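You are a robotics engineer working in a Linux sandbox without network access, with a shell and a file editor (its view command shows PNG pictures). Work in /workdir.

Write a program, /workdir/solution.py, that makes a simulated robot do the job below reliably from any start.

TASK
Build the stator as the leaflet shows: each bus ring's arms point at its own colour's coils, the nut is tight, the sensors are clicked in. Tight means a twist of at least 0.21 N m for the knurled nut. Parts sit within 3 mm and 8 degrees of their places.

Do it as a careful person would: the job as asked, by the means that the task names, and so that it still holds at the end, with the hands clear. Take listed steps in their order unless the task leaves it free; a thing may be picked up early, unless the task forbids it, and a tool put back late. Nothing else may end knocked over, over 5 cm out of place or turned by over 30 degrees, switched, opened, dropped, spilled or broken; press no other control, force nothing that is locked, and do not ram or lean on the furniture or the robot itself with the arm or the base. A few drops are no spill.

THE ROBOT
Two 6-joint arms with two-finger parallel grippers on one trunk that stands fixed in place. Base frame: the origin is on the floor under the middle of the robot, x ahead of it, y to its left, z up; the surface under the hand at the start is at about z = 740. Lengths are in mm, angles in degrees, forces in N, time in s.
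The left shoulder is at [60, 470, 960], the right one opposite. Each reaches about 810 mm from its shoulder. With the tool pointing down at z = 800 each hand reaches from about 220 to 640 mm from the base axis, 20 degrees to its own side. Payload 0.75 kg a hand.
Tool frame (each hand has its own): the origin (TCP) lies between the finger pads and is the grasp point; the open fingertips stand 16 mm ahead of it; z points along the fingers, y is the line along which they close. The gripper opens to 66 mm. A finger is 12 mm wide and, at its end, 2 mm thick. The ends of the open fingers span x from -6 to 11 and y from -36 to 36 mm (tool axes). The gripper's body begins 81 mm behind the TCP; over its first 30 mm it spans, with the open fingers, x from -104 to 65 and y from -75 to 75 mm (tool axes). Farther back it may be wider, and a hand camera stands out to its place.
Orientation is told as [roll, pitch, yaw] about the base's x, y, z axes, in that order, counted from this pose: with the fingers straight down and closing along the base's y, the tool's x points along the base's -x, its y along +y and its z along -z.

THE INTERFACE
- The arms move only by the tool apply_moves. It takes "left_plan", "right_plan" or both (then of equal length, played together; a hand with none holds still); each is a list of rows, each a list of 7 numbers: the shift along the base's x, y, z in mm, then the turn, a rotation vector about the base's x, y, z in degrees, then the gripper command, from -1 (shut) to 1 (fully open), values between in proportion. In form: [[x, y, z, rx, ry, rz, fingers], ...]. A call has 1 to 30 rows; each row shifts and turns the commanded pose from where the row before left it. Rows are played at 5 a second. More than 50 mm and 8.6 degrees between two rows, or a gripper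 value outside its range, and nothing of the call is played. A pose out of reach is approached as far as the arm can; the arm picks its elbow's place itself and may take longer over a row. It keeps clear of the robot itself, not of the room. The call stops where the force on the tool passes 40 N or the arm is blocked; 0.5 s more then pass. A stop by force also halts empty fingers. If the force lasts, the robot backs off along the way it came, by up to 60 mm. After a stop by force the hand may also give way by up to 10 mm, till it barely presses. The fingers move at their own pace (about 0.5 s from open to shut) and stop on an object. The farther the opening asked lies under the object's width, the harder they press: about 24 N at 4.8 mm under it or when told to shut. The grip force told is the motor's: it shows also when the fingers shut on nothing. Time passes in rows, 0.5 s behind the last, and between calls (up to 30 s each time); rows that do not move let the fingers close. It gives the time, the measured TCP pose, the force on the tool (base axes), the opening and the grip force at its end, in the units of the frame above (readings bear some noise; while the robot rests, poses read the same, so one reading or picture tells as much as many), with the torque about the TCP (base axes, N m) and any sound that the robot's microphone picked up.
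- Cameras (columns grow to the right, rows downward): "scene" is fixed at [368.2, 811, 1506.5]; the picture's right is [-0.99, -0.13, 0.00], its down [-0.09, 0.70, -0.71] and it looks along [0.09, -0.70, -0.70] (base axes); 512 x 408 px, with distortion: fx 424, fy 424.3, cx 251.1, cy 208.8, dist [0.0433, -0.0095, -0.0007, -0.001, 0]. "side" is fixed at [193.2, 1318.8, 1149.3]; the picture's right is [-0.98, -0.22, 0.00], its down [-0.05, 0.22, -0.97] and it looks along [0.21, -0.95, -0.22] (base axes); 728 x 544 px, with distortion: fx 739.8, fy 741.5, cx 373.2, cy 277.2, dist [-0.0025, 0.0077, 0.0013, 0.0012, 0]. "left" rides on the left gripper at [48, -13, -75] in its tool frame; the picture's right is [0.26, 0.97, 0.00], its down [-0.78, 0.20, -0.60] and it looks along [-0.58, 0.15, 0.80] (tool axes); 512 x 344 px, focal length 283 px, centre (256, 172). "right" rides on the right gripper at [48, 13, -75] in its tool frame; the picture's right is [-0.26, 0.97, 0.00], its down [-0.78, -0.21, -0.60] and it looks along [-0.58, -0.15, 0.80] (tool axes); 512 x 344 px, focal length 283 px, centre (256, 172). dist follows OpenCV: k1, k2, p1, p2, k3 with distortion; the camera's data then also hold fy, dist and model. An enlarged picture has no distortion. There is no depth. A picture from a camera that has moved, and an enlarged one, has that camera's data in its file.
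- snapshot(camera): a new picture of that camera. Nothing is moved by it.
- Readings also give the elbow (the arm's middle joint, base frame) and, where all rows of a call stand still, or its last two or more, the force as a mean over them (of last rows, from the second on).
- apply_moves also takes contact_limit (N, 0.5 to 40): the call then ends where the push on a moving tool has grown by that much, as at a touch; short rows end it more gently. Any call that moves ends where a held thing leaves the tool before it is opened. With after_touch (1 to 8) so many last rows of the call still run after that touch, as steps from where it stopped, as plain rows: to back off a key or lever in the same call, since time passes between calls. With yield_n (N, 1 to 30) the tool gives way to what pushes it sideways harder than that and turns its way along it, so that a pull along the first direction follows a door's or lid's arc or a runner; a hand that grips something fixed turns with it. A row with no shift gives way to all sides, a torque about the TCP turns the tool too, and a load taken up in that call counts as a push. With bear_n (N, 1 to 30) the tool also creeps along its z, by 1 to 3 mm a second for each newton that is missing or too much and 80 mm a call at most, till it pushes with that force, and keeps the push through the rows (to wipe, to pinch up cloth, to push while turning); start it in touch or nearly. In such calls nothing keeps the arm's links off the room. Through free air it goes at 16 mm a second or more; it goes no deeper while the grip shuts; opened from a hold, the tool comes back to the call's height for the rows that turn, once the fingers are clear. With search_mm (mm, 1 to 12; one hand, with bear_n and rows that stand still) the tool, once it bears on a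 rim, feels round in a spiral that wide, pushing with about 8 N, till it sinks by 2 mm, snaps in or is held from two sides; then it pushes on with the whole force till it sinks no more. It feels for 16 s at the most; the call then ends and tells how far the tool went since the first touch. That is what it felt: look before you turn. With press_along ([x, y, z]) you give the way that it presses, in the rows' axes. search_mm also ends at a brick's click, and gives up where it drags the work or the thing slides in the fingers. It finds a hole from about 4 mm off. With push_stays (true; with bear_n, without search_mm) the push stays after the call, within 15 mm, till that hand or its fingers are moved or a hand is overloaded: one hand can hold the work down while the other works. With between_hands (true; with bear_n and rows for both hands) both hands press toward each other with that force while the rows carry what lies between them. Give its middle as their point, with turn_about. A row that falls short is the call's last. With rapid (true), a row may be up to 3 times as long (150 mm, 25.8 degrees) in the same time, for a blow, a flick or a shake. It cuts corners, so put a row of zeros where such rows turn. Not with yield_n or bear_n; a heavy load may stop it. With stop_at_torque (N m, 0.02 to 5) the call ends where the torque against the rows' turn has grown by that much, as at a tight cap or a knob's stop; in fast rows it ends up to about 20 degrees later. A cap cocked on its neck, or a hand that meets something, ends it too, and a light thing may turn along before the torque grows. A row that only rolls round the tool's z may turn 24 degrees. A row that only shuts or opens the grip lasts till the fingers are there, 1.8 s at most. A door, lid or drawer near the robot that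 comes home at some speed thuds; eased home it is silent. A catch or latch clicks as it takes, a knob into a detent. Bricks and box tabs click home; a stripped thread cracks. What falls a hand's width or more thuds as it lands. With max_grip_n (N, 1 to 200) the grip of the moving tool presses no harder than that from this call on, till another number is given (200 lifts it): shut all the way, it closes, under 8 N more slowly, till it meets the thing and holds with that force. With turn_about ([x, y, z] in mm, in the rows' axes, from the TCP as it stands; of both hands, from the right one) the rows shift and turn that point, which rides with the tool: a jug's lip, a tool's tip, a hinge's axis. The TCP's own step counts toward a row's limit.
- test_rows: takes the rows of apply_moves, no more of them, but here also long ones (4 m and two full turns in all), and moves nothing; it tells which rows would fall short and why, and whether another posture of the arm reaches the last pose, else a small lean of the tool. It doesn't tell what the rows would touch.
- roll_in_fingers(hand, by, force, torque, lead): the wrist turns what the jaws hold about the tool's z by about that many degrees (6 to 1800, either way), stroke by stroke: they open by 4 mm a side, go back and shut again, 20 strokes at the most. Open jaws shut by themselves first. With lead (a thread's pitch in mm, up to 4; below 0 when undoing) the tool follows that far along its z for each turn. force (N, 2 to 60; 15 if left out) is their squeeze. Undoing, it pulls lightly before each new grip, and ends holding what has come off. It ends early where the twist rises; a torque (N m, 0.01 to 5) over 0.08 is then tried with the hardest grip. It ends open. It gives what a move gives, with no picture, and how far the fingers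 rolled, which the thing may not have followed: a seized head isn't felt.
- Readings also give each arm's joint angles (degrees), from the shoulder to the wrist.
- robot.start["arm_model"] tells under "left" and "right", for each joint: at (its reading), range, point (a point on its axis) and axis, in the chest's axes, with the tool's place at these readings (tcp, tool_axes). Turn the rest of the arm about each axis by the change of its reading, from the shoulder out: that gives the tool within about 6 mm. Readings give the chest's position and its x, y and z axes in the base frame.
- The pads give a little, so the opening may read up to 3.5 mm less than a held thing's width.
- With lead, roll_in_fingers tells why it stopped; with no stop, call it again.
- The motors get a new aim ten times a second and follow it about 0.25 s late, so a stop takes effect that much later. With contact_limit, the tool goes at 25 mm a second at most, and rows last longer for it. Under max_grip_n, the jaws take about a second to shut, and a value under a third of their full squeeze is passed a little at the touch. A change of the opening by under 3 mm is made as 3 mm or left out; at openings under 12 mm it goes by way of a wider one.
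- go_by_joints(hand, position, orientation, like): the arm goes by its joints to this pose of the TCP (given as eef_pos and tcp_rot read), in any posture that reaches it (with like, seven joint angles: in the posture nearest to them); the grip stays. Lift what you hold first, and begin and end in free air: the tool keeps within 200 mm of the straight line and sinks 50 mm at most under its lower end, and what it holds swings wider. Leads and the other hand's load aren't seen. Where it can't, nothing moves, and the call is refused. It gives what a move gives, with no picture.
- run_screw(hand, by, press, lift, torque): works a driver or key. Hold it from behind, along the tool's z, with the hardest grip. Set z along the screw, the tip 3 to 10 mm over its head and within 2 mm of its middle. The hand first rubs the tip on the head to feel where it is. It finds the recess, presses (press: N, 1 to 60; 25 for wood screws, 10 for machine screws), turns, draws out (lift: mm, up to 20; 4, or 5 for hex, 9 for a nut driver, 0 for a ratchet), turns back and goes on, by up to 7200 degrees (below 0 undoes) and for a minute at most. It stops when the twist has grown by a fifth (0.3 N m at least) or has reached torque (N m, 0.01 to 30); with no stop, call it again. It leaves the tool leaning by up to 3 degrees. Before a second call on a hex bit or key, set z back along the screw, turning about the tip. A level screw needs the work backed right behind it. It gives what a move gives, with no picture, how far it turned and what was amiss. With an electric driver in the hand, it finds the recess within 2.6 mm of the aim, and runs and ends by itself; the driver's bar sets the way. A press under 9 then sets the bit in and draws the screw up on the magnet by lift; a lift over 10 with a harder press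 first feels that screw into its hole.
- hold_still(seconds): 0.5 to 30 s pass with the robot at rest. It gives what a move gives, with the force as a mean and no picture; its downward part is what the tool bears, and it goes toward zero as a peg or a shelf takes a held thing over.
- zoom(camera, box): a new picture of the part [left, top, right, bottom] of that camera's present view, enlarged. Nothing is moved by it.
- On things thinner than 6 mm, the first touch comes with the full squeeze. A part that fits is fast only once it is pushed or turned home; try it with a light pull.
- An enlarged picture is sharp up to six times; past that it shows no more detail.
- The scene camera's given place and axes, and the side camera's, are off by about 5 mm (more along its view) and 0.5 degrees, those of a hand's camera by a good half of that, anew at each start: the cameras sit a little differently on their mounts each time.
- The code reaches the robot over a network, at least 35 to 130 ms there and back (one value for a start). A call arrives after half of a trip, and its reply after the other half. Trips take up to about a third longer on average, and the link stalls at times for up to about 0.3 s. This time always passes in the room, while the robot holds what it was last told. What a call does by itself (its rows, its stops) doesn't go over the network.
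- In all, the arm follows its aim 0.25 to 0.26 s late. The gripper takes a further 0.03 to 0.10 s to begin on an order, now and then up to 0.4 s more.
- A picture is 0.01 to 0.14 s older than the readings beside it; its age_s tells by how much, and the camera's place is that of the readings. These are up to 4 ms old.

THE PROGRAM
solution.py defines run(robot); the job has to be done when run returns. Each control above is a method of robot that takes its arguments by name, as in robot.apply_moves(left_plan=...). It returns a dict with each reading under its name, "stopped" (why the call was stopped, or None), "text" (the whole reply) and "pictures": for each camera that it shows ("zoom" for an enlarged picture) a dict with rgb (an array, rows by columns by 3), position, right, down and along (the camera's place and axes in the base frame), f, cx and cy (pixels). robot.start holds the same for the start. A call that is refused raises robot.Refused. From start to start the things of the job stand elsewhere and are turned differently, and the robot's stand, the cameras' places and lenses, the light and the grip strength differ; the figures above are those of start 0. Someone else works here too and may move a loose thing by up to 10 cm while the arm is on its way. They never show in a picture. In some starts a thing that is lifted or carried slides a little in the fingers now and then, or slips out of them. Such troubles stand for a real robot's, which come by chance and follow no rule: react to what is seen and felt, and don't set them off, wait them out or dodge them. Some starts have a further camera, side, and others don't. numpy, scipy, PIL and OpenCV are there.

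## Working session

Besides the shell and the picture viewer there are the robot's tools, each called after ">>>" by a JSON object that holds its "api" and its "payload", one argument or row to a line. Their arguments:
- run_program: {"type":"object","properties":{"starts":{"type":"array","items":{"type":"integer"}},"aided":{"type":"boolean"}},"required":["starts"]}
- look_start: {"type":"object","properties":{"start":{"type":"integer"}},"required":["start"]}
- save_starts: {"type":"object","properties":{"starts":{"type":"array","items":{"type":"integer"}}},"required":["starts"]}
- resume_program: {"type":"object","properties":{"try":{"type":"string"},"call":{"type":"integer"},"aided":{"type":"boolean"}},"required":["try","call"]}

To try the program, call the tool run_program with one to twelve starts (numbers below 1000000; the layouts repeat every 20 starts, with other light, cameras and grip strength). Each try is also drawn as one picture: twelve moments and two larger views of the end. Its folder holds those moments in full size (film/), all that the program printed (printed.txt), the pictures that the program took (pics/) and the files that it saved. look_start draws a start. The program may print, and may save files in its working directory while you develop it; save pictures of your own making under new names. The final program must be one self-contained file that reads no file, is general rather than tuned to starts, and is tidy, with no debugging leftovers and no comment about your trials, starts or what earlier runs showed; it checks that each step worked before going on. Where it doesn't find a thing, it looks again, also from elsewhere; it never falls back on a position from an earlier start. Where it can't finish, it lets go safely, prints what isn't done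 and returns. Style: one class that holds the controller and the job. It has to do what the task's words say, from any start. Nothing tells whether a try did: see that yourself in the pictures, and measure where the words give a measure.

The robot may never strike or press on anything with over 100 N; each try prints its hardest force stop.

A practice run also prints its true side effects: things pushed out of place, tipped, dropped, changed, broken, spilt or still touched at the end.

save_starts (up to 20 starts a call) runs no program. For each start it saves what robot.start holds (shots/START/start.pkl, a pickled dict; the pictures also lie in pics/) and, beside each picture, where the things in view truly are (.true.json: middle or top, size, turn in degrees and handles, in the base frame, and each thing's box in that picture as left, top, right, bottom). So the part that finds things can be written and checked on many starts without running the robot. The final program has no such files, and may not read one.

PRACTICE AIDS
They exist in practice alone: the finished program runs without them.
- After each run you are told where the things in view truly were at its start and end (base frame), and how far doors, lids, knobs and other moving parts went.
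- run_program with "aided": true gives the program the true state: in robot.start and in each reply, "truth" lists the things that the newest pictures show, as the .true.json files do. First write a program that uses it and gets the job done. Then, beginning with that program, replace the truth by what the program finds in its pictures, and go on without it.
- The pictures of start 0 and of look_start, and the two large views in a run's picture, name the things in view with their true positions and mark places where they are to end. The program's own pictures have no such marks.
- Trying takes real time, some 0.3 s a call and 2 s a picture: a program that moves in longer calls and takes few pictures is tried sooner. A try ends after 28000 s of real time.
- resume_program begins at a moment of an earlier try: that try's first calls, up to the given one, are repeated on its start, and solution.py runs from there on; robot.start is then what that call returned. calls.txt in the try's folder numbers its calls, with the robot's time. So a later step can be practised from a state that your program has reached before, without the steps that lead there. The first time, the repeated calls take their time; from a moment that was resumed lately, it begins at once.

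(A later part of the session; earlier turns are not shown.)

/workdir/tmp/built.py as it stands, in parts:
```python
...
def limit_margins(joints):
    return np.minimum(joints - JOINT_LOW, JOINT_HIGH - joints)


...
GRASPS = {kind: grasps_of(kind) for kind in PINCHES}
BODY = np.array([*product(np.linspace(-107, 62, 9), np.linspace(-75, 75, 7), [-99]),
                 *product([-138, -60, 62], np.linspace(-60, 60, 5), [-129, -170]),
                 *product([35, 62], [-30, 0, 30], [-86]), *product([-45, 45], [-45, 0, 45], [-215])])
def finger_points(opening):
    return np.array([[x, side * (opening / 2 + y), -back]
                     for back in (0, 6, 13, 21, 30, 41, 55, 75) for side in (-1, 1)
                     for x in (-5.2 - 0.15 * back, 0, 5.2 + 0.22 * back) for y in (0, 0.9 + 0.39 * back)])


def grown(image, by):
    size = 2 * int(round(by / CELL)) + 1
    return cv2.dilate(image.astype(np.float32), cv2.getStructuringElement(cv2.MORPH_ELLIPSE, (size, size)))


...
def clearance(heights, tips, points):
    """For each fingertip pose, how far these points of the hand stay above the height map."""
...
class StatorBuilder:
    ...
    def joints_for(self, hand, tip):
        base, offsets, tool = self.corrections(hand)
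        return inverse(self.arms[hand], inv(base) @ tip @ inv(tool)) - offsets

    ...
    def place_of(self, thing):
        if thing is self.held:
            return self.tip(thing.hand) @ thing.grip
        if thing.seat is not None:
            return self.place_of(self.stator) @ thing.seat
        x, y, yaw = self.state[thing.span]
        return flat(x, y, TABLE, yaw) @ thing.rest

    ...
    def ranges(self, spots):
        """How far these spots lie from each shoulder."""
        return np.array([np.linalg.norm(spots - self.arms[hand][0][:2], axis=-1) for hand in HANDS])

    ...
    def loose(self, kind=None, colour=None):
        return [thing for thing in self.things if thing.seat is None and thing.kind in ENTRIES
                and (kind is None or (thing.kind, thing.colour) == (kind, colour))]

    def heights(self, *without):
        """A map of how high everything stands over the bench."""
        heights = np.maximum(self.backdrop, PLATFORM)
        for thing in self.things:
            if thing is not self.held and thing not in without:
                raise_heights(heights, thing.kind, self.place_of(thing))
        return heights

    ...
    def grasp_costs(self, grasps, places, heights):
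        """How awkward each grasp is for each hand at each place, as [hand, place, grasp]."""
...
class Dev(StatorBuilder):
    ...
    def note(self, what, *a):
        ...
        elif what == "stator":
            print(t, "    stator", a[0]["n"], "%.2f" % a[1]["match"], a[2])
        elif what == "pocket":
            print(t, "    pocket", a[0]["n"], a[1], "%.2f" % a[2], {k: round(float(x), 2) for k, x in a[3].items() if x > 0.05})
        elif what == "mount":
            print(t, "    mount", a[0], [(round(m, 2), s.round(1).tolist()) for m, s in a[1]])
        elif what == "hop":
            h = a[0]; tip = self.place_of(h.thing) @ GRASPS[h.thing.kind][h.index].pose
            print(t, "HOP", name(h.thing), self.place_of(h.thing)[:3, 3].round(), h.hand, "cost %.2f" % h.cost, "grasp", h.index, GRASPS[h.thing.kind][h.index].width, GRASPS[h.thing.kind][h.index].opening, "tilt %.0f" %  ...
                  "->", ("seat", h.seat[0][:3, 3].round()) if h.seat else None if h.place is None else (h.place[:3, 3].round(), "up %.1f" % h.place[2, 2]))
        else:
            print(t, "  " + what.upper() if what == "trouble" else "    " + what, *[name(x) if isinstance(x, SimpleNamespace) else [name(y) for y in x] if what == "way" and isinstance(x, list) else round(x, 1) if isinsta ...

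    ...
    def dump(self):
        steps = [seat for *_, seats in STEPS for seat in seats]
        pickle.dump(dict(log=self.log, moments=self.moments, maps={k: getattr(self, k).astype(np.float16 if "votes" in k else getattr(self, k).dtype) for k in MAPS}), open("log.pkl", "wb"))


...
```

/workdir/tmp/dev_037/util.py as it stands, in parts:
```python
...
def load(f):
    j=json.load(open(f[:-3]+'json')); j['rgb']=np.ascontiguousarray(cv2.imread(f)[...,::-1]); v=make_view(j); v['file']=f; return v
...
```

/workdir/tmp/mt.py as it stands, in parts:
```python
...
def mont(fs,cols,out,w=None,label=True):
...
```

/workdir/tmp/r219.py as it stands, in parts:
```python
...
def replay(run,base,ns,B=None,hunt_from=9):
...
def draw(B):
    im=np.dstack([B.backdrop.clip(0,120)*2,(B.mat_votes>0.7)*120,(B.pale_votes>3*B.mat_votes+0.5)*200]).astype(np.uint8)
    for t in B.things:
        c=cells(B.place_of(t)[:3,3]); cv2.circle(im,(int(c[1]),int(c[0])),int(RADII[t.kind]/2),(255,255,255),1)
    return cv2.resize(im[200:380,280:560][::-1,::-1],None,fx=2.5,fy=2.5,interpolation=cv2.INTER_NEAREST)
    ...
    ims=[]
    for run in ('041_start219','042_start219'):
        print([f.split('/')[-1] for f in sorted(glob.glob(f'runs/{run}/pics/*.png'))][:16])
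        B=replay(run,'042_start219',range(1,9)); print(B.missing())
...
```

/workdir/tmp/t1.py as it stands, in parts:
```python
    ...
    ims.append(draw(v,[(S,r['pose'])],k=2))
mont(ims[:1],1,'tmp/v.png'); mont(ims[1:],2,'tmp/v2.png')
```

View /workdir/tmp/v.png

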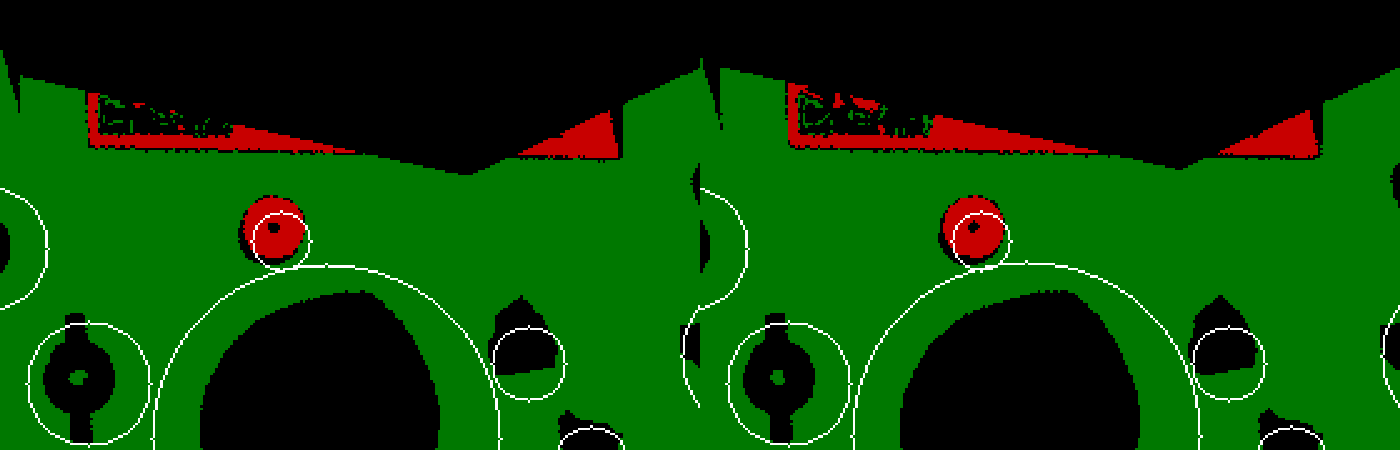

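```bash
cd /workdir && cat > tmp/r219b.py <<'EOF'
from r219 import *
run='041_start219'
files=sorted((f for f in glob.glob(f'runs/{run}/pics/*.png') if not f.split('/')[-1].startswith('000')),key=lambda f:int(f.split('/')[-1].split('_')[0]))
idx={int(f.split('/')[-1].split('_')[0]):k+1 for k,f in enumerate(files)}
B=replay(run,'042_start219',range(1,11))
B.things=[t for t in B.things if t.kind in('washer','nut','sensor','holder')]; B.stator=None
B=replay(run,None,[idx[n] for n in (564,568,572,574,581,585,587)],B)
for t in B.loose('washer',None):
    place=B.place_of(t)
    c=B.grasp_costs(GRASPS['washer'],place[None],B.heights(t))[:,0]
    print(place[:3,3],t.match,np.sort(c.ravel())[:8],np.isfinite(c).sum(), B.ranges(place[:2,3]))
    H=B.heights(t); fine,coarse=grown(H,4),grown(H,14)
    for k,g in enumerate(GRASPS['washer']):
        tip=place@g.pose
        if tip[2,2]<-0.45 and abs(tip[2,1])<g.slant:
            m=limit_margins(B.joints_for('left',tip)); 
            if m[2]>-17.9 and m.min()>-18: print(k,g.opening,'tilt %.0f'%np.degrees(np.arccos(-tip[2,2])),B.joints_for('left',tip),'body',clearance(coarse,tip[None],BODY),'fing',clearance(fine,tip[None],finger_points(g.opening)))
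cv2.imwrite('tmp/v2.png',draw(B))
pickle.dump({k:v for k,v in B.__dict__.items()},open('tmp/b219.pkl','wb'))
mont([files[idx[n]-1] for n in (539,546,548,553,555,562)]+[cv2.resize(draw(B),(512,344))],3,'tmp/v.png')
EOF
python3 tmp/r219b.py; grep -nE "^(5[0-3][0-9]) " runs/041_start219/calls.txt | sed -n '10,35p' | cut -d: -f2 | tr '\n' ';'
```

```text
[701.2 120.7 740. ] 0.826898390765542 [inf inf inf inf inf inf inf inf] 0 [730.2 871.9]
0 62 tilt 50 [-18.3  95.8   0.3 -45.5  84.   89.9] body [13.3] fing [1.5]
1 62 tilt 40 [-20.5  93.7   0.3 -35.3  84.   85.6] body [30.9] fing [1.5]
2 62 tilt 30 [-23.   92.1   0.3 -25.   84.8  81.4] body [47.6] fing [1.5]
3 62 tilt 20 [-25.7  90.9   0.3 -14.9  86.3  77.5] body [62.9] fing [1.5]
4 62 tilt 10 [-28.5  90.2   0.3  -4.9  88.4  73.9] body [76.3] fing [1.5]
5 62 tilt 0 [-31.4  90.1   0.3   4.8  91.   70.8] body [87.5] fing [1.5]
6 62 tilt 10 [-34.1  90.3   0.3  14.2  94.1  68.3] body [81.3] fing [1.5]
7 62 tilt 20 [-36.6  91.    0.3  23.3  97.6  66.4] body [59.7] fing [1.5]
8 62 tilt 30 [-39.   92.2   0.3  32.2 101.3  65.2] body [36.3] fing [1.5]
9 62 tilt 40 [-41.   93.7   0.3  41.  105.   64.6] body [11.9] fing [1.5]
10 62 tilt 50 [-42.6  95.5   0.3  49.7 108.6  64.6] body [-17.3] fing [1.5]
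11 62 tilt 50 [ -42.5   95.3    0.3   50.3  108.6 -115. ] body [13.3] fing [1.5]
12 62 tilt 40 [ -40.8   93.5    0.3   41.6  104.9 -115. ] body [30.9] fing [1.5]
13 62 tilt 30 [ -38.7   92.     0.3   32.8  101.2 -114.4] body [47.6] fing [1.5]
14 62 tilt 20 [ -36.4   90.9    0.3   23.8   97.5 -113.2] body [62.9] fing [1.5]
15 62 tilt 10 [ -33.8   90.2    0.3   14.7   94.  -111.4] body [76.3] fing [1.5]
16 62 tilt 0 [ -31.    90.1    0.3    5.2   90.8 -108.9] body [87.5] fing [1.5]
17 62 tilt 10 [ -28.2   90.3    0.3   -4.5   88.1 -105.8] body [76.9] fing [1.5]
18 62 tilt 20 [ -25.4   91.     0.3  -14.5   86.  -102.2] body [50.9] fing [1.5]
19 62 tilt 30 [-22.7  92.2   0.3 -24.6  84.5 -98.3] body [23.1] fing [1.5]
20 62 tilt 40 [-20.2  94.    0.3 -34.9  83.7 -94.1] body [-1.3] fing [1.5]
21 62 tilt 50 [-18.1  96.1   0.3 -45.2  83.7 -89.8] body [-26.] fing [1.5]
22 62 tilt 50 [-20.9  96.6   0.3 -41.6  59.   67.9] body [13.3] fing [1.5]
23 62 tilt 40 [-22.8  94.1   0.3 -29.6  63.8  59.2] body [30.9] fing [1.5]
24 62 tilt 30 [-24.9  92.2   0.3 -19.2  69.8  52.3] body [47.6] fing [1.5]
25 62 tilt 20 [-27.1  90.9   0.3 -10.2  76.5  47.2] body [62.9] fing [1.5]
26 62 tilt 10 [-29.2  90.2   0.3  -2.3  83.6  43.5] body [76.3] fing [1.5]
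27 62 tilt 0 [-31.3  90.1   0.3   4.8  90.8  40.9] body [87.5] fing [1.5]
28 62 tilt 10 [-33.2  90.3   0.3  11.4  98.2  39.4] body [81.3] fing [1.5]
29 62 tilt 20 [-34.9  91.    0.3  17.7 105.3  38.8] body [59.7] fing [1.5]
30 62 tilt 30 [-36.4  92.    0.3  23.9 112.3  39. ] body [36.3] fing [1.5]
31 62 tilt 40 [-37.6  93.4   0.3  30.4 119.   40.2] body [11.9] fing [1.5]
32 62 tilt 50 [-38.7  95.1   0.3  37.3 125.3  42.3] body [-17.3] fing [1.5]
33 62 tilt 50 [ -38.6   94.9    0.3   38.   125.5 -137.2] body [13.3] fing [1.5]
34 62 tilt 40 [ -37.6   93.3    0.3   31.   119.2 -139.4] body [30.9] fing [1.5]
35 62 tilt 30 [ -36.3   91.9    0.3   24.5  112.5 -140.6] body [47.6] fing [1.5]
36 62 tilt 20 [ -34.8   90.9    0.3   18.2  105.5 -141. ] body [62.9] fing [1.5]
37 62 tilt 10 [ -33.    90.2    0.3   11.9   98.3 -140.4] body [76.3] fing [1.5]
38 62 tilt 0 [ -31.1   90.1    0.3    5.2   90.9 -138.9] body [87.5] fing [1.5]
39 62 tilt 10 [ -29.1   90.3    0.3   -1.9   83.6 -136.4] body [81.3] fing [1.5]
40 62 tilt 20 [ -26.9   91.1    0.3   -9.8   76.5 -132.7] body [59.7] fing [1.5]
41 62 tilt 30 [ -24.7   92.4    0.3  -18.8   69.7 -127.6] body [36.3] fing [1.5]
42 62 tilt 40 [ -22.6   94.4    0.3  -29.2   63.6 -120.7] body [11.9] fing [1.5]
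43 62 tilt 50 [ -20.7   96.9    0.3  -41.3   58.7 -112. ] body [-17.3] fing [1.5]
44 62 tilt 50 [-27.4  80.6  33.9 -32.8  22.   44.7] body [-12.6] fing [1.5]
45 62 tilt 40 [-28.2  89.   11.3 -10.5  43.   21.9] body [27.5] fing [1.5]
46 62 tilt 30 [-29.   92.4   0.3  -4.   59.6  15.9] body [47.6] fing [1.5]
47 62 tilt 20 [-29.8  91.    0.3  -0.4  70.5  13.5] body [62.9] fing [1.5]
48 62 tilt 10 [-30.5  90.2   0.3   2.4  80.9  11.9] body [76.3] fing [1.5]
49 62 tilt 0 [-31.2  90.1   0.3   4.8  90.7  11. ] body [87.5] fing [1.5]
50 62 tilt 10 [-31.8  90.3   0.3   7.  100.3  10.5] body [81.3] fing [1.5]
51 62 tilt 20 [-32.3  90.9   0.3   9.  109.4  10.4] body [59.7] fing [1.5]
52 62 tilt 30 [-32.8  92.    0.3  11.1 118.2  10.7] body [36.3] fing [1.5]
53 62 tilt 40 [-33.2  93.3   0.3  13.4 126.7  11.4] body [11.9] fing [1.5]
54 62 tilt 50 [-33.5  94.9   0.3  16.1 134.9  12.7] body [-17.3] fing [1.5]
55 62 tilt 50 [ -33.6   94.7    0.3   16.6  135.4 -167. ] body [13.3] fing [1.5]
56 62 tilt 40 [ -33.2   93.1    0.3   13.9  127.2 -168.3] body [30.9] fing [1.5]
57 62 tilt 30 [ -32.9   91.8    0.3   11.5  118.7 -169.1] body [47.6] fing [1.5]
58 62 tilt 20 [ -32.4   90.8    0.3    9.4  109.8 -169.5] body [62.9] fing [1.5]
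59 62 tilt 10 [ -31.8   90.2    0.3    7.3  100.7 -169.4] body [76.3] fing [1.5]
60 62 tilt 0 [ -31.2   90.1    0.3    5.2   91.  -169. ] body [85.1] fing [1.5]
61 62 tilt 10 [ -30.5   90.3    0.3    2.8   81.1 -168.2] body [34.] fing [1.5]
62 62 tilt 20 [ -29.8   91.1    0.3    0.    70.6 -166.7] body [-2.6] fing [1.5]
63 62 tilt 30 [ -29.    92.6    0.3   -3.5   59.7 -164.3] body [-33.] fing [1.5]
64 62 tilt 40 [ -28.2   86.6   16.8  -10.7   40.2 -157.4] body [-64.9] fing [1.5]
65 62 tilt 50 [ -27.5   80.1   35.6  -33.4   21.  -134.5] body [-97.2] fing [1.5]
66 62 tilt 50 [-35.8  81.7  31.6  47.3  25.9 -55.8] body [-7.9] fing [1.5]
67 62 tilt 40 [-34.9  93.4   2.4  22.9  48.5 -30.4] body [30.9] fing [1.5]
68 62 tilt 30 [-33.9  92.4   0.3  16.3  60.3 -25. ] body [47.6] fing [1.5]
69 62 tilt 20 [-32.9  91.    0.3  11.7  70.9 -22. ] body [62.9] fing [1.5]
70 62 tilt 10 [-32.   90.2   0.3   8.   81.  -20.1] body [76.3] fing [1.5]
71 62 tilt 0 [-31.1  90.1   0.3   4.9  90.7 -18.9] body [20.5] fing [1.5]
72 62 tilt 10 [-30.3  90.3   0.3   2.1 100.1 -18.3] body [-48.5] fing [1.5]
73 62 tilt 20 [-29.6  90.9   0.3  -0.6 109.  -18.3] body [-107.5] fing [1.5]
74 62 tilt 30 [-28.9  91.9   0.3  -3.4 117.7 -18.7] body [-164.1] fing [1.5]
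75 62 tilt 40 [-28.4  93.3   0.3  -6.3 126.  -19.6] body [-222.] fing [1.5]
76 62 tilt 50 [-28.   94.9   0.3  -9.8 134.  -21.2] body [-263.8] fing [1.5]
77 62 tilt 50 [-28.1  94.7   0.3  -9.7 134.7 158.7] body [-108.7] fing [1.5]
78 62 tilt 40 [-28.6  93.1   0.3  -6.3 126.6 160.3] body [-54.4] fing [1.5]
79 62 tilt 30 [-29.1  91.8   0.3  -3.3 118.3 161.2] body [10.3] fing [1.5]
80 62 tilt 20 [-29.7  90.8   0.3  -0.5 109.6 161.6] body [57.5] fing [1.5]
81 62 tilt 10 [-30.5  90.2   0.3   2.3 100.5 161.5] body [76.3] fing [1.5]
82 62 tilt 0 [-31.3  90.1   0.3   5.1  91.1 160.9] body [87.5] fing [1.5]
83 62 tilt 10 [-32.2  90.3   0.3   8.2  81.4 159.7] body [44.2] fing [1.5]
84 62 tilt 20 [-33.2  91.1   0.3  11.9  71.2 157.7] body [-2.4] fing [1.5]
85 62 tilt 30 [-34.2  92.6   0.3  16.6  60.6 154.6] body [-33.] fing [1.5]
86 62 tilt 40 [-35.2  89.5  11.   24.7  44.7 147.1] body [-64.9] fing [1.5]
87 62 tilt 50 [-36.1  81.5  32.8  48.6  25.8 122.6] body [-97.2] fing [1.5]
88 62 tilt 50 [-42.   96.6   0.3  52.8  62.2 -75.3] body [13.3] fing [1.5]
89 62 tilt 40 [-40.   94.2   0.3  40.9  66.2 -67.1] body [30.9] fing [1.5]
90 62 tilt 30 [-37.8  92.3   0.3  30.4  71.5 -60.5] body [47.6] fing [1.5]
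91 62 tilt 20 [-35.5  91.    0.3  21.   77.5 -55.3] body [62.9] fing [1.5]
92 62 tilt 10 [-33.2  90.2   0.3  12.6  84.  -51.5] body [76.3] fing [1.5]
93 62 tilt 0 [-31.   90.1   0.3   5.   90.6 -48.8] body [42.5] fing [1.5]
94 62 tilt 10 [-29.   90.3   0.3  -2.1  97.5 -47.2] body [-26.5] fing [1.5]
95 62 tilt 20 [-27.1  90.9   0.3  -8.9 104.3 -46.5] body [-89.9] fing [1.5]
96 62 tilt 30 [-25.5  92.    0.3 -15.6 110.9 -46.7] body [-150.9] fing [1.5]
97 62 tilt 40 [-24.1  93.4   0.3 -22.5 117.2 -47.7] body [-208.8] fing [1.5]
98 62 tilt 50 [-23.   95.1   0.3 -29.7 123.2 -49.7] body [-250.6] fing [1.5]
99 62 tilt 50 [-23.2  94.8   0.3 -30.  123.7 129.9] body [-106.4] fing [1.5]
100 62 tilt 40 [-24.3  93.2   0.3 -22.7 117.7 131.9] body [-32.4] fing [1.5]
101 62 tilt 30 [-25.7  91.8   0.3 -15.8 111.4 133. ] body [32.3] fing [1.5]
102 62 tilt 20 [-27.4  90.8   0.3  -9.  104.8 133.2] body [62.9] fing [1.5]
103 62 tilt 10 [-29.3  90.2   0.3  -2.2  98.  132.5] body [76.3] fing [1.5]
104 62 tilt 0 [-31.4  90.1   0.3   5.   91.1 130.8] body [87.5] fing [1.5]
105 62 tilt 10 [-33.6  90.3   0.3  12.6  84.4 128.1] body [81.3] fing [1.5]
106 62 tilt 20 [-35.9  91.1   0.3  21.   77.9 124.3] body [45.4] fing [1.5]
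107 62 tilt 30 [-38.2  92.5   0.3  30.3  71.9 119.1] body [22.] fing [1.5]
108 62 tilt 40 [-40.3  94.5   0.3  40.8  66.6 112.5] body [-2.4] fing [1.5]
109 62 tilt 50 [-42.3  96.9   0.3  52.6  62.6 104.3] body [-31.6] fing [1.5]
110 62 tilt 50 [-44.   95.9   0.3  55.4  87.  -96.3] body [13.3] fing [1.5]
111 62 tilt 40 [-41.9  93.8   0.3  45.3  86.5 -92.6] body [30.9] fing [1.5]
112 62 tilt 30 [-39.4  92.2   0.3  35.2  86.6 -88.9] body [47.6] fing [1.5]
113 62 tilt 20 [-36.7  90.9   0.3  25.   87.4 -85.3] body [62.9] fing [1.5]
114 62 tilt 10 [-33.9  90.2   0.3  15.   88.8 -81.9] body [76.3] fing [1.5]
115 62 tilt 0 [-31.   90.1   0.3   5.2  90.7 -78.8] body [34.5] fing [1.5]
116 62 tilt 10 [-28.2  90.3   0.3  -4.5  93.2 -76.2] body [-13.3] fing [1.5]
117 62 tilt 20 [-25.6  90.9   0.3 -13.9  96.1 -74.1] body [-63.5] fing [1.5]
118 62 tilt 30 [-23.2  92.1   0.3 -23.   99.2 -72.6] body [-107.2] fing [1.5]
119 62 tilt 40 [-21.   93.6   0.3 -32.  102.4 -71.6] body [-151.6] fing [1.5]
120 62 tilt 50 [-19.3  95.5   0.3 -40.9 105.7 -71.2] body [-193.4] fing [1.5]
121 62 tilt 50 [-19.5  95.2   0.3 -41.3 106.1 108.4] body [-64.7] fing [1.5]
122 62 tilt 40 [-21.3  93.4   0.3 -32.4 102.8 108. ] body [-29.6] fing [1.5]
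123 62 tilt 30 [-23.5  91.9   0.3 -23.4  99.6 107. ] body [-2.8] fing [1.5]
124 62 tilt 20 [-25.9  90.8   0.3 -14.2  96.5 105.5] body [35.5] fing [1.5]
125 62 tilt 10 [-28.6  90.2   0.3  -4.8  93.6 103.4] body [76.3] fing [1.5]
126 62 tilt 0 [-31.4  90.1   0.3   4.9  91.1 100.8] body [87.5] fing [1.5]
127 62 tilt 10 [-34.3  90.3   0.3  14.7  89.1  97.7] body [81.3] fing [1.5]
128 62 tilt 20 [-37.1  91.1   0.3  24.7  87.7  94.4] body [59.7] fing [1.5]
129 62 tilt 30 [-39.8  92.3   0.3  34.8  86.9  90.7] body [36.3] fing [1.5]
130 62 tilt 40 [-42.2  94.1   0.3  44.9  86.8  87. ] body [11.9] fing [1.5]
131 62 tilt 50 [-44.3  96.2   0.3  55.   87.3  83.3] body [-17.3] fing [1.5]
132 62 tilt 40 [-28.4  93.5   0.3  -6.3 125.8 -19.6] body [-224.8] fing [-1.3]
133 62 tilt 50 [-28.   95.1   0.3  -9.7 133.8 -21.2] body [-266.8] fing [-1.6]
152 62 tilt 50 [-28.1  94.9   0.3  -9.7 134.5 158.7] body [-111.8] fing [-1.6]
153 62 tilt 40 [-28.6  93.3   0.3  -6.2 126.4 160.3] body [-57.1] fing [-1.3]
154 56 tilt 50 [-18.3  95.6   0.3 -45.5  84.2  89.7] body [16.3] fing [4.5]
155 56 tilt 40 [-20.5  93.5   0.3 -35.2  84.2  85.4] body [33.9] fing [4.5]
156 56 tilt 30 [-23.   91.8   0.3 -25.   85.   81.3] body [50.6] fing [4.5]
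157 56 tilt 20 [-25.7  90.6   0.3 -14.9  86.5  77.4] body [65.9] fing [4.5]
158 56 tilt 10 [-28.5  90.    0.3  -4.9  88.6  73.9] body [79.3] fing [4.5]
159 56 tilt 0 [-31.4  89.8   0.3   4.8  91.2  70.8] body [90.5] fing [4.5]
160 56 tilt 10 [-34.1  90.1   0.3  14.2  94.4  68.4] body [84.3] fing [4.5]
161 56 tilt 20 [-36.6  90.8   0.3  23.3  97.8  66.5] body [62.7] fing [4.5]
162 56 tilt 30 [-39.   91.9   0.3  32.3 101.5  65.3] body [39.3] fing [4.5]
163 56 tilt 40 [-41.   93.5   0.3  41.  105.1  64.7] body [14.9] fing [4.5]
164 56 tilt 50 [-42.6  95.3   0.3  49.8 108.8  64.8] body [-14.3] fing [4.5]
165 56 tilt 50 [ -42.5   95.1    0.3   50.3  108.7 -114.8] body [16.3] fing [4.5]
166 56 tilt 40 [ -40.8   93.3    0.3   41.6  105.1 -114.9] body [33.9] fing [4.5]
167 56 tilt 30 [ -38.7   91.8    0.3   32.8  101.4 -114.3] body [50.6] fing [4.5]
168 56 tilt 20 [ -36.4   90.7    0.3   23.8   97.7 -113.1] body [65.9] fing [4.5]
169 56 tilt 10 [ -33.8   90.     0.3   14.7   94.2 -111.3] body [79.3] fing [4.5]
170 56 tilt 0 [ -31.1   89.8    0.3    5.2   91.  -108.9] body [90.5] fing [4.5]
171 56 tilt 10 [ -28.2   90.     0.3   -4.5   88.4 -105.8] body [79.9] fing [4.5]
172 56 tilt 20 [ -25.4   90.8    0.3  -14.5   86.2 -102.3] body [53.9] fing [4.5]
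173 56 tilt 30 [-22.7  92.    0.3 -24.6  84.7 -98.4] body [26.1] fing [4.5]
174 56 tilt 40 [-20.2  93.7   0.3 -34.9  83.9 -94.3] body [1.7] fing [4.5]
175 56 tilt 50 [-18.1  95.9   0.3 -45.2  83.9 -90. ] body [-23.] fing [4.5]
176 56 tilt 50 [-20.9  96.3   0.3 -41.5  59.2  67.7] body [16.3] fing [4.5]
177 56 tilt 40 [-22.8  93.9   0.3 -29.5  64.   59. ] body [33.9] fing [4.5]
178 56 tilt 30 [-24.9  92.    0.3 -19.2  70.1  52.2] body [50.6] fing [4.5]
179 56 tilt 20 [-27.1  90.7   0.3 -10.2  76.8  47.1] body [65.9] fing [4.5]
180 56 tilt 10 [-29.2  90.    0.3  -2.3  83.9  43.4] body [79.3] fing [4.5]
181 56 tilt 0 [-31.3  89.8   0.3   4.8  91.1  40.9] body [90.5] fing [4.5]
182 56 tilt 10 [-33.2  90.1   0.3  11.4  98.4  39.4] body [84.3] fing [4.5]
183 56 tilt 20 [-34.9  90.8   0.3  17.7 105.6  38.8] body [62.7] fing [4.5]
184 56 tilt 30 [-36.4  91.8   0.3  24.  112.5  39.1] body [39.3] fing [4.5]
185 56 tilt 40 [-37.6  93.2   0.3  30.5 119.2  40.3] body [14.9] fing [4.5]
186 56 tilt 50 [-38.7  94.9   0.3  37.4 125.5  42.5] body [-14.3] fing [4.5]
187 56 tilt 50 [ -38.6   94.7    0.3   38.1  125.7 -137. ] body [16.3] fing [4.5]
188 56 tilt 40 [ -37.6   93.1    0.3   31.1  119.4 -139.3] body [33.9] fing [4.5]
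189 56 tilt 30 [ -36.3   91.7    0.3   24.5  112.7 -140.5] body [50.6] fing [4.5]
190 56 tilt 20 [ -34.8   90.6    0.3   18.2  105.7 -140.9] body [65.9] fing [4.5]
191 56 tilt 10 [ -33.    90.     0.3   11.9   98.5 -140.4] body [79.3] fing [4.5]
192 56 tilt 0 [ -31.1   89.8    0.3    5.2   91.2 -138.9] body [90.5] fing [4.5]
193 56 tilt 10 [ -29.1   90.     0.3   -1.9   83.9 -136.5] body [84.3] fing [4.5]
194 56 tilt 20 [ -26.9   90.8    0.3   -9.8   76.7 -132.8] body [62.7] fing [4.5]
195 56 tilt 30 [ -24.7   92.2    0.3  -18.7   69.9 -127.7] body [39.3] fing [4.5]
196 56 tilt 40 [ -22.6   94.1    0.3  -29.1   63.8 -120.9] body [14.9] fing [4.5]
197 56 tilt 50 [ -20.7   96.6    0.3  -41.1   58.9 -112.2] body [-14.3] fing [4.5]
198 56 tilt 50 [-27.4  80.2  34.1 -32.5  22.1  44.4] body [-9.6] fing [4.5]
199 56 tilt 40 [-28.2  88.5  11.7 -10.5  43.   21.9] body [30.5] fing [4.5]
200 56 tilt 30 [-29.   92.1   0.3  -4.   59.9  15.9] body [50.6] fing [4.5]
201 56 tilt 20 [-29.8  90.7   0.3  -0.4  70.7  13.4] body [65.9] fing [4.5]
202 56 tilt 10 [-30.5  90.    0.3   2.4  81.1  11.9] body [79.3] fing [4.5]
203 56 tilt 0 [-31.2  89.8   0.3   4.8  91.   11. ] body [90.5] fing [4.5]
204 56 tilt 10 [-31.8  90.1   0.3   7.  100.5  10.5] body [84.3] fing [4.5]
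205 56 tilt 20 [-32.4  90.7   0.3   9.  109.6  10.5] body [62.7] fing [4.5]
206 56 tilt 30 [-32.8  91.8   0.3  11.1 118.4  10.7] body [39.3] fing [4.5]
207 56 tilt 40 [-33.2  93.1   0.3  13.4 126.9  11.5] body [14.9] fing [4.5]
208 56 tilt 50 [-33.5  94.7   0.3  16.1 135.1  12.7] body [-14.3] fing [4.5]
209 56 tilt 50 [ -33.6   94.5    0.3   16.6  135.6 -166.9] body [16.3] fing [4.5]
210 56 tilt 40 [ -33.2   92.9    0.3   13.9  127.4 -168.3] body [33.9] fing [4.5]
211 56 tilt 30 [ -32.9   91.6    0.3   11.6  118.9 -169.1] body [50.6] fing [4.5]
212 56 tilt 20 [ -32.4   90.6    0.3    9.4  110.1 -169.5] body [65.9] fing [4.5]
213 56 tilt 10 [ -31.8   90.     0.3    7.3  100.9 -169.4] body [79.3] fing [4.5]
214 56 tilt 0 [ -31.2   89.8    0.3    5.2   91.3 -169. ] body [88.1] fing [4.5]
215 56 tilt 10 [ -30.5   90.     0.3    2.8   81.3 -168.2] body [37.] fing [4.5]
216 56 tilt 20 [ -29.8   90.8    0.3    0.    70.9 -166.7] body [0.4] fing [4.5]
217 56 tilt 30 [ -29.    92.3    0.3   -3.5   59.9 -164.4] body [-30.] fing [4.5]
218 56 tilt 40 [ -28.2   86.1   17.1  -10.7   40.3 -157.4] body [-61.9] fing [4.5]
219 56 tilt 50 [ -27.5   79.7   35.9  -33.1   21.1 -134.8] body [-94.2] fing [4.5]
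220 56 tilt 50 [-35.8  81.3  31.8  47.   26.  -55.5] body [-4.9] fing [4.5]
221 56 tilt 40 [-34.9  92.3   4.1  23.   48.  -30.6] body [33.9] fing [4.5]
222 56 tilt 30 [-33.9  92.1   0.3  16.2  60.6 -24.9] body [50.6] fing [4.5]
223 56 tilt 20 [-32.9  90.7   0.3  11.6  71.1 -21.9] body [65.9] fing [4.5]
224 56 tilt 10 [-32.   90.    0.3   8.   81.2 -20. ] body [79.3] fing [4.5]
225 56 tilt 0 [-31.1  89.8   0.3   4.9  90.9 -18.9] body [23.5] fing [4.5]
226 56 tilt 10 [-30.3  90.    0.3   2.1 100.3 -18.4] body [-45.5] fing [4.5]
227 56 tilt 20 [-29.6  90.7   0.3  -0.6 109.3 -18.3] body [-104.5] fing [4.5]
228 56 tilt 30 [-28.9  91.7   0.3  -3.4 117.9 -18.7] body [-161.1] fing [4.5]
229 56 tilt 40 [-28.4  93.1   0.3  -6.4 126.2 -19.7] body [-219.] fing [4.5]
230 56 tilt 50 [-28.   94.7   0.3  -9.8 134.2 -21.3] body [-260.8] fing [4.5]
231 56 tilt 50 [-28.1  94.5   0.3  -9.8 134.8 158.6] body [-105.7] fing [4.5]
232 56 tilt 40 [-28.6  92.9   0.3  -6.3 126.8 160.2] body [-51.4] fing [4.5]
233 56 tilt 30 [-29.1  91.6   0.3  -3.3 118.5 161.2] body [13.3] fing [4.5]
234 56 tilt 20 [-29.7  90.6   0.3  -0.5 109.8 161.6] body [60.5] fing [4.5]
235 56 tilt 10 [-30.5  90.    0.3   2.3 100.8 161.5] body [79.3] fing [4.5]
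236 56 tilt 0 [-31.3  89.8   0.3   5.1  91.3 160.9] body [90.5] fing [4.5]
237 56 tilt 10 [-32.2  90.1   0.3   8.2  81.6 159.7] body [47.2] fing [4.5]
238 56 tilt 20 [-33.2  90.9   0.3  11.9  71.5 157.7] body [0.6] fing [4.5]
239 56 tilt 30 [-34.2  92.3   0.3  16.5  60.9 154.7] body [-30.] fing [4.5]
240 56 tilt 40 [-35.2  89.   11.4  24.6  44.8 147.1] body [-61.9] fing [4.5]
241 56 tilt 50 [-36.1  81.1  33.   48.4  25.9 122.8] body [-94.2] fing [4.5]
242 56 tilt 50 [-42.   96.4   0.3  52.7  62.4 -75.1] body [16.3] fing [4.5]
243 56 tilt 40 [-40.   93.9   0.3  40.8  66.4 -67. ] body [33.9] fing [4.5]
244 56 tilt 30 [-37.8  92.    0.3  30.3  71.7 -60.4] body [50.6] fing [4.5]
245 56 tilt 20 [-35.5  90.7   0.3  21.   77.7 -55.3] body [65.9] fing [4.5]
246 56 tilt 10 [-33.2  90.    0.3  12.6  84.2 -51.5] body [79.3] fing [4.5]
247 56 tilt 0 [-31.   89.8   0.3   5.   90.9 -48.8] body [45.5] fing [4.5]
248 56 tilt 10 [-29.   90.    0.3  -2.1  97.7 -47.2] body [-23.5] fing [4.5]
249 56 tilt 20 [-27.1  90.7   0.3  -8.9 104.5 -46.5] body [-86.9] fing [4.5]
250 56 tilt 30 [-25.5  91.8   0.3 -15.6 111.1 -46.7] body [-147.9] fing [4.5]
251 56 tilt 40 [-24.1  93.2   0.3 -22.5 117.4 -47.8] body [-205.8] fing [4.5]
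252 56 tilt 50 [-23.   94.9   0.3 -29.8 123.3 -49.9] body [-247.6] fing [4.5]
253 56 tilt 50 [-23.2  94.6   0.3 -30.1 123.9 129.7] body [-103.4] fing [4.5]
254 56 tilt 40 [-24.3  93.    0.3 -22.7 117.9 131.8] body [-29.4] fing [4.5]
255 56 tilt 30 [-25.7  91.6   0.3 -15.8 111.6 132.9] body [35.3] fing [4.5]
256 56 tilt 20 [-27.4  90.6   0.3  -9.  105.  133.1] body [65.9] fing [4.5]
257 56 tilt 10 [-29.3  90.    0.3  -2.2  98.2 132.4] body [79.3] fing [4.5]
258 56 tilt 0 [-31.4  89.8   0.3   5.   91.4 130.8] body [90.5] fing [4.5]
259 56 tilt 10 [-33.6  90.1   0.3  12.6  84.7 128.2] body [84.3] fing [4.5]
260 56 tilt 20 [-35.9  90.9   0.3  20.9  78.2 124.4] body [48.4] fing [4.5]
261 56 tilt 30 [-38.2  92.2   0.3  30.3  72.1 119.3] body [25.] fing [4.5]
262 56 tilt 40 [-40.3  94.2   0.3  40.8  66.8 112.7] body [0.6] fing [4.5]
263 56 tilt 50 [-42.3  96.7   0.3  52.5  62.8 104.6] body [-28.6] fing [4.5]
264 56 tilt 50 [-44.   95.7   0.3  55.3  87.2 -96.2] body [16.3] fing [4.5]
265 56 tilt 40 [-41.9  93.6   0.3  45.3  86.7 -92.5] body [33.9] fing [4.5]
266 56 tilt 30 [-39.4  91.9   0.3  35.2  86.8 -88.8] body [50.6] fing [4.5]
267 56 tilt 20 [-36.7  90.7   0.3  25.   87.6 -85.2] body [65.9] fing [4.5]
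268 56 tilt 10 [-33.9  90.    0.3  15.   89.  -81.8] body [79.3] fing [4.5]
269 56 tilt 0 [-31.   89.8   0.3   5.2  90.9 -78.8] body [37.5] fing [4.5]
270 56 tilt 10 [-28.2  90.    0.3  -4.5  93.4 -76.2] body [-10.3] fing [4.5]
271 56 tilt 20 [-25.6  90.7   0.3 -13.9  96.3 -74.2] body [-60.5] fing [4.5]
272 56 tilt 30 [-23.2  91.9   0.3 -23.1  99.4 -72.7] body [-104.2] fing [4.5]
273 56 tilt 40 [-21.   93.4   0.3 -32.1 102.6 -71.7] body [-148.6] fing [4.5]
274 56 tilt 50 [-19.3  95.2   0.3 -41.  105.8 -71.3] body [-190.4] fing [4.5]
275 56 tilt 50 [-19.5  95.    0.3 -41.3 106.2 108.2] body [-61.7] fing [4.5]
276 56 tilt 40 [-21.3  93.2   0.3 -32.4 103.  107.9] body [-26.6] fing [4.5]
277 56 tilt 30 [-23.5  91.7   0.3 -23.4  99.8 106.9] body [0.2] fing [4.5]
278 56 tilt 20 [-25.9  90.6   0.3 -14.2  96.7 105.4] body [38.5] fing [4.5]
279 56 tilt 10 [-28.6  90.    0.3  -4.8  93.8 103.4] body [79.3] fing [4.5]
280 56 tilt 0 [-31.4  89.8   0.3   4.9  91.3 100.8] body [90.5] fing [4.5]
281 56 tilt 10 [-34.3  90.1   0.3  14.7  89.4  97.8] body [84.3] fing [4.5]
282 56 tilt 20 [-37.1  90.8   0.3  24.7  88.   94.4] body [62.7] fing [4.5]
283 56 tilt 30 [-39.8  92.1   0.3  34.8  87.2  90.9] body [39.3] fing [4.5]
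284 56 tilt 40 [-42.2  93.8   0.3  44.9  87.   87.2] body [14.9] fing [4.5]
285 56 tilt 50 [-44.3  95.9   0.3  54.9  87.4  83.5] body [-14.3] fing [4.5]
286 56 tilt 40 [-28.4  93.5   0.3  -6.3 125.8 -19.6] body [-224.8] fing [-1.3]
287 56 tilt 50 [-28.   95.1   0.3  -9.7 133.8 -21.2] body [-266.8] fing [-1.6]
306 56 tilt 50 [-28.1  94.9   0.3  -9.7 134.5 158.7] body [-111.8] fing [-1.6]
307 56 tilt 40 [-28.6  93.3   0.3  -6.2 126.4 160.3] body [-57.1] fing [-1.3]
509 858.7 s apply_moves;510 858.9 s snapshot;511 861.1 s apply_moves;512 861.9 s apply_moves;513 863.2 s apply_moves;514 864.2 s apply_moves;515 865.5 s apply_moves;516 868.7 s apply_moves;517 868.9 s snapshot;518 870.8 s apply_moves;519 871.0 s snapshot;520 876.0 s apply_moves;521 876.1 s snapshot;522 881.8 s apply_moves;523 882.0 s snapshot;524 883.9 s apply_moves;525 885.2 s apply_moves;526 888.9 s apply_moves;527 889.0 s snapshot;528 894.1 s apply_moves;529 894.4 s snapshot;530 896.5 s apply_moves;531 897.8 s apply_moves;532 901.2 s apply_moves;533 901.3 s snapshot;534 906.5 s apply_moves;
```

View /workdir/tmp/v.png

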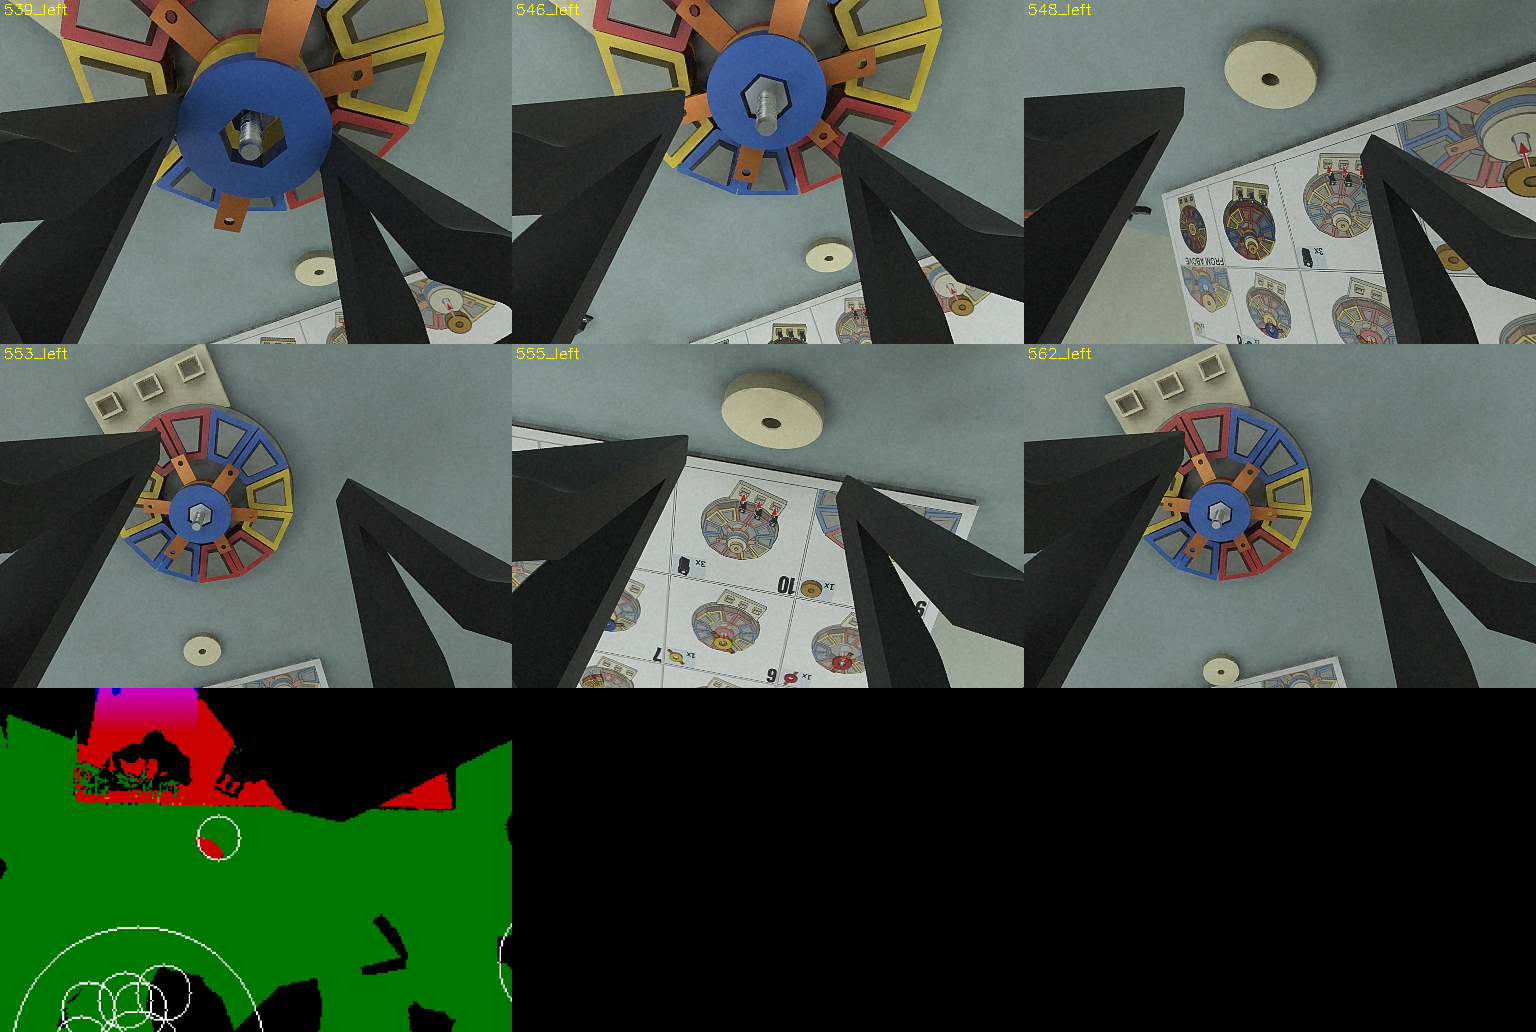

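```bash
cd /workdir && sed -n '501,517p' runs/041_start219/calls.txt | tr '\n' ';'; echo; for d in runs/032_start99 runs/037_start119 runs/039_start139 runs/042_start219; do echo $d; grep -m1 -A7 "HOP washer" $d/out.txt | grep -E "shut|sight|grip" | cut -c1-150; done
python3 - <<'EOF'
import pickle,numpy as np,re
np.set_printoptions(precision=1,suppress=True,linewidth=200)
for run,t0 in (('037_start119',666),('039_start139',733.5),('042_start219',720)):
    D=pickle.load(open(f'/workdir/runs/{run}/log.pkl','rb'))
    print(run)
    for e in [e for e in D['log'] if e['what']=='move' and t0<e['t']<t0+14][:6]: print('  %.1f'%e['t'],e['miss'],'q',e['q'],e['rows'])
EOF
```

```text
501 843.6 s apply_moves;502 843.7 s snapshot;503 847.2 s apply_moves;504 847.3 s snapshot;505 849.6 s apply_moves;506 850.9 s apply_moves;507 853.6 s apply_moves;508 853.8 s snapshot;509 858.7 s apply_moves;510 858.9 s snapshot;511 861.1 s apply_moves;512 861.9 s apply_moves;513 863.2 s apply_moves;514 864.2 s apply_moves;515 865.5 s apply_moves;516 868.7 s apply_moves;517 868.9 s snapshot;
runs/032_start99
 683.0     sight 78 washer#10 0.78 120 [ 0.4 -0.6  0.6  0.  -0.5 -2.8] 1
 688.0     shut left washer#10 48 46.8 [-1.3  0.5 -0.3 -0.2 -0.3 -0.2]
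 692.9     grip 79 washer#10 0.77 133 [ 1.4  0.1  0.7 -0.1 -0.6 -0. ]
 692.9     sight 79 stator#0 0.70 316 [-0.1  0.7  0.5 -0.1  0.1 -0.1] 3
runs/037_start119
 670.9     sight 78 washer#10 0.80 123 [ 0.6 -0.4  0.8  0.  -0.6  1.7] 2
 675.0     shut left washer#10 48 46.5 [0.3 0.2 0.6 0.  0.2 0.1]
 680.2     grip 79 washer#10 0.79 131 [-0.2  0.1  0.3  0.  -0.8  0. ]
runs/039_start139
 739.8     sight 81 washer#10 0.81 120 [ 1.9 -1.7  2.1 -0.2 -1.  -4.2] 9
 747.1     shut left washer#10 48 46.7 [ 2.2  4.   1.9 -0.1 -0.2 -0.4]
 752.2     grip 82 washer#10 0.82 128 [-0.8  0.2 -1.1  0.4 -0.4 -0.4]
 752.2     sight 82 stator#0 0.74 373 [ 0.3  0.5  0.3  0.   0.1 -0.1] 2
runs/042_start219
 725.8     sight 77 washer#10 0.82 122 [ 0.4 -0.1 -0.1  0.1 -0.6 -5.5] 2
 731.2     shut left washer#10 48 46.7 [-1.4  0.3 -0.5 -0.1  0.  -0.2]
 736.7     grip 78 washer#10 0.83 136 [ 0.4  0.2  1.2  0.2 -0.6 -0.2]
 736.7     sight 78 stator#0 0.68 329 [1.3 0.5 0.7 0.  0.2 0.3] 12
037_start119
  670.9 [0.3 2.5 0.3 0.3 0.1 0.2] q [-39.2  67.4  48.9  43.8  37.  -61.8] 13
  672.8 [ 0.3  0.3 -0.6  0.1  0.  -0.2] q [-38.   78.5  33.2  40.3  40.2 -57.6] 4
  676.0 [ 0.6  0.1 -1.8  0.  -0.2 -0. ] q [-38.   76.   34.   39.3  41.7 -56.2] 2
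039_start139
  739.8 [-0.7  0.4 -1.1 -0.3  0.3 -0.1] q [-39.3  67.3  49.1  43.4  36.5 -62.8] 13
  742.3 [-1.2 -0.4 -2.5 -0.3  0.4  0.1] q [-37.   76.5  37.5  37.3  34.8 -52.2] 4
  743.1 [ 3.2 -2.5  5.1 -0.3 -0.3 -0. ] q [-37.   76.6  36.   37.2  35.5 -51.5] 1
  744.1 [ 2.5 -0.7  2.2 -0.4 -0.3 -0. ] q [-36.9  76.5  36.9  37.6  34.8 -52.1] 2
  744.9 [ 1.1  1.  -0.5 -0.3 -0.2  0.3] q [-36.9  76.4  37.6  38.2  34.5 -53. ] 1
042_start219
  725.8 [ 1.1 -0.3  2.   0.1  0.1  0.3] q [-39.6  67.7  47.7  43.8  38.1 -63.4] 15
  727.9 [-1.1  1.8 -1.8  0.   0.2  0.3] q [-36.7  75.7  39.1  38.   34.1 -52.2] 4
  728.8 [ 0.4  0.2 -0.6 -0.2 -0.1  0.1] q [-36.7  75.9  38.6  37.9  33.9 -52. ] 1
  732.2 [-2.5  2.2 -2.2  0.3  0.4  0.1] q [-36.8  72.7  40.   36.3  36.1 -50.1] 2
```

```bash
cd /workdir && python3 - <<'EOF'
import cv2,numpy as np,glob,json
files=sorted((f for f in glob.glob('runs/041_start214/pics/*_left.png') if not f.split('/')[-1].startswith('000')),key=lambda f:int(f.split('/')[-1].split('_')[0]))
P=np.array([395,176,778.]); tiles=[]
for f in files[-22:]:
    j=json.load(open(f[:-3]+'json')); R=np.array([j['right'],j['down'],j['along']]); p=R@(P-j['position'])
    u=np.array([j['cx'],j['cy']])+j['f']*p[:2]/p[2]
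    if p[2]>0 and 60<u[0]<450 and 30<u[1]<300 and np.linalg.norm(p)<260:
        im=cv2.imread(f); k=200/(50*j['f']/p[2]); M=np.array([[k,0,200-k*u[0]],[0,k,150-k*u[1]]])
        t=cv2.warpAffine(im,M,(400,300),flags=cv2.INTER_CUBIC); tiles.append(((t.max(2)>70).mean(),f,t))
tiles.sort(key=lambda t:-t[0]); print([t[1] for t in tiles[:3]])
cv2.imwrite('tmp/v.png',np.hstack([t[2] for t in tiles[:3]]))
EOF
```

```text
['runs/041_start214/pics/601_left.png', 'runs/041_start214/pics/609_left.png', 'runs/041_start214/pics/668_left.png']
```

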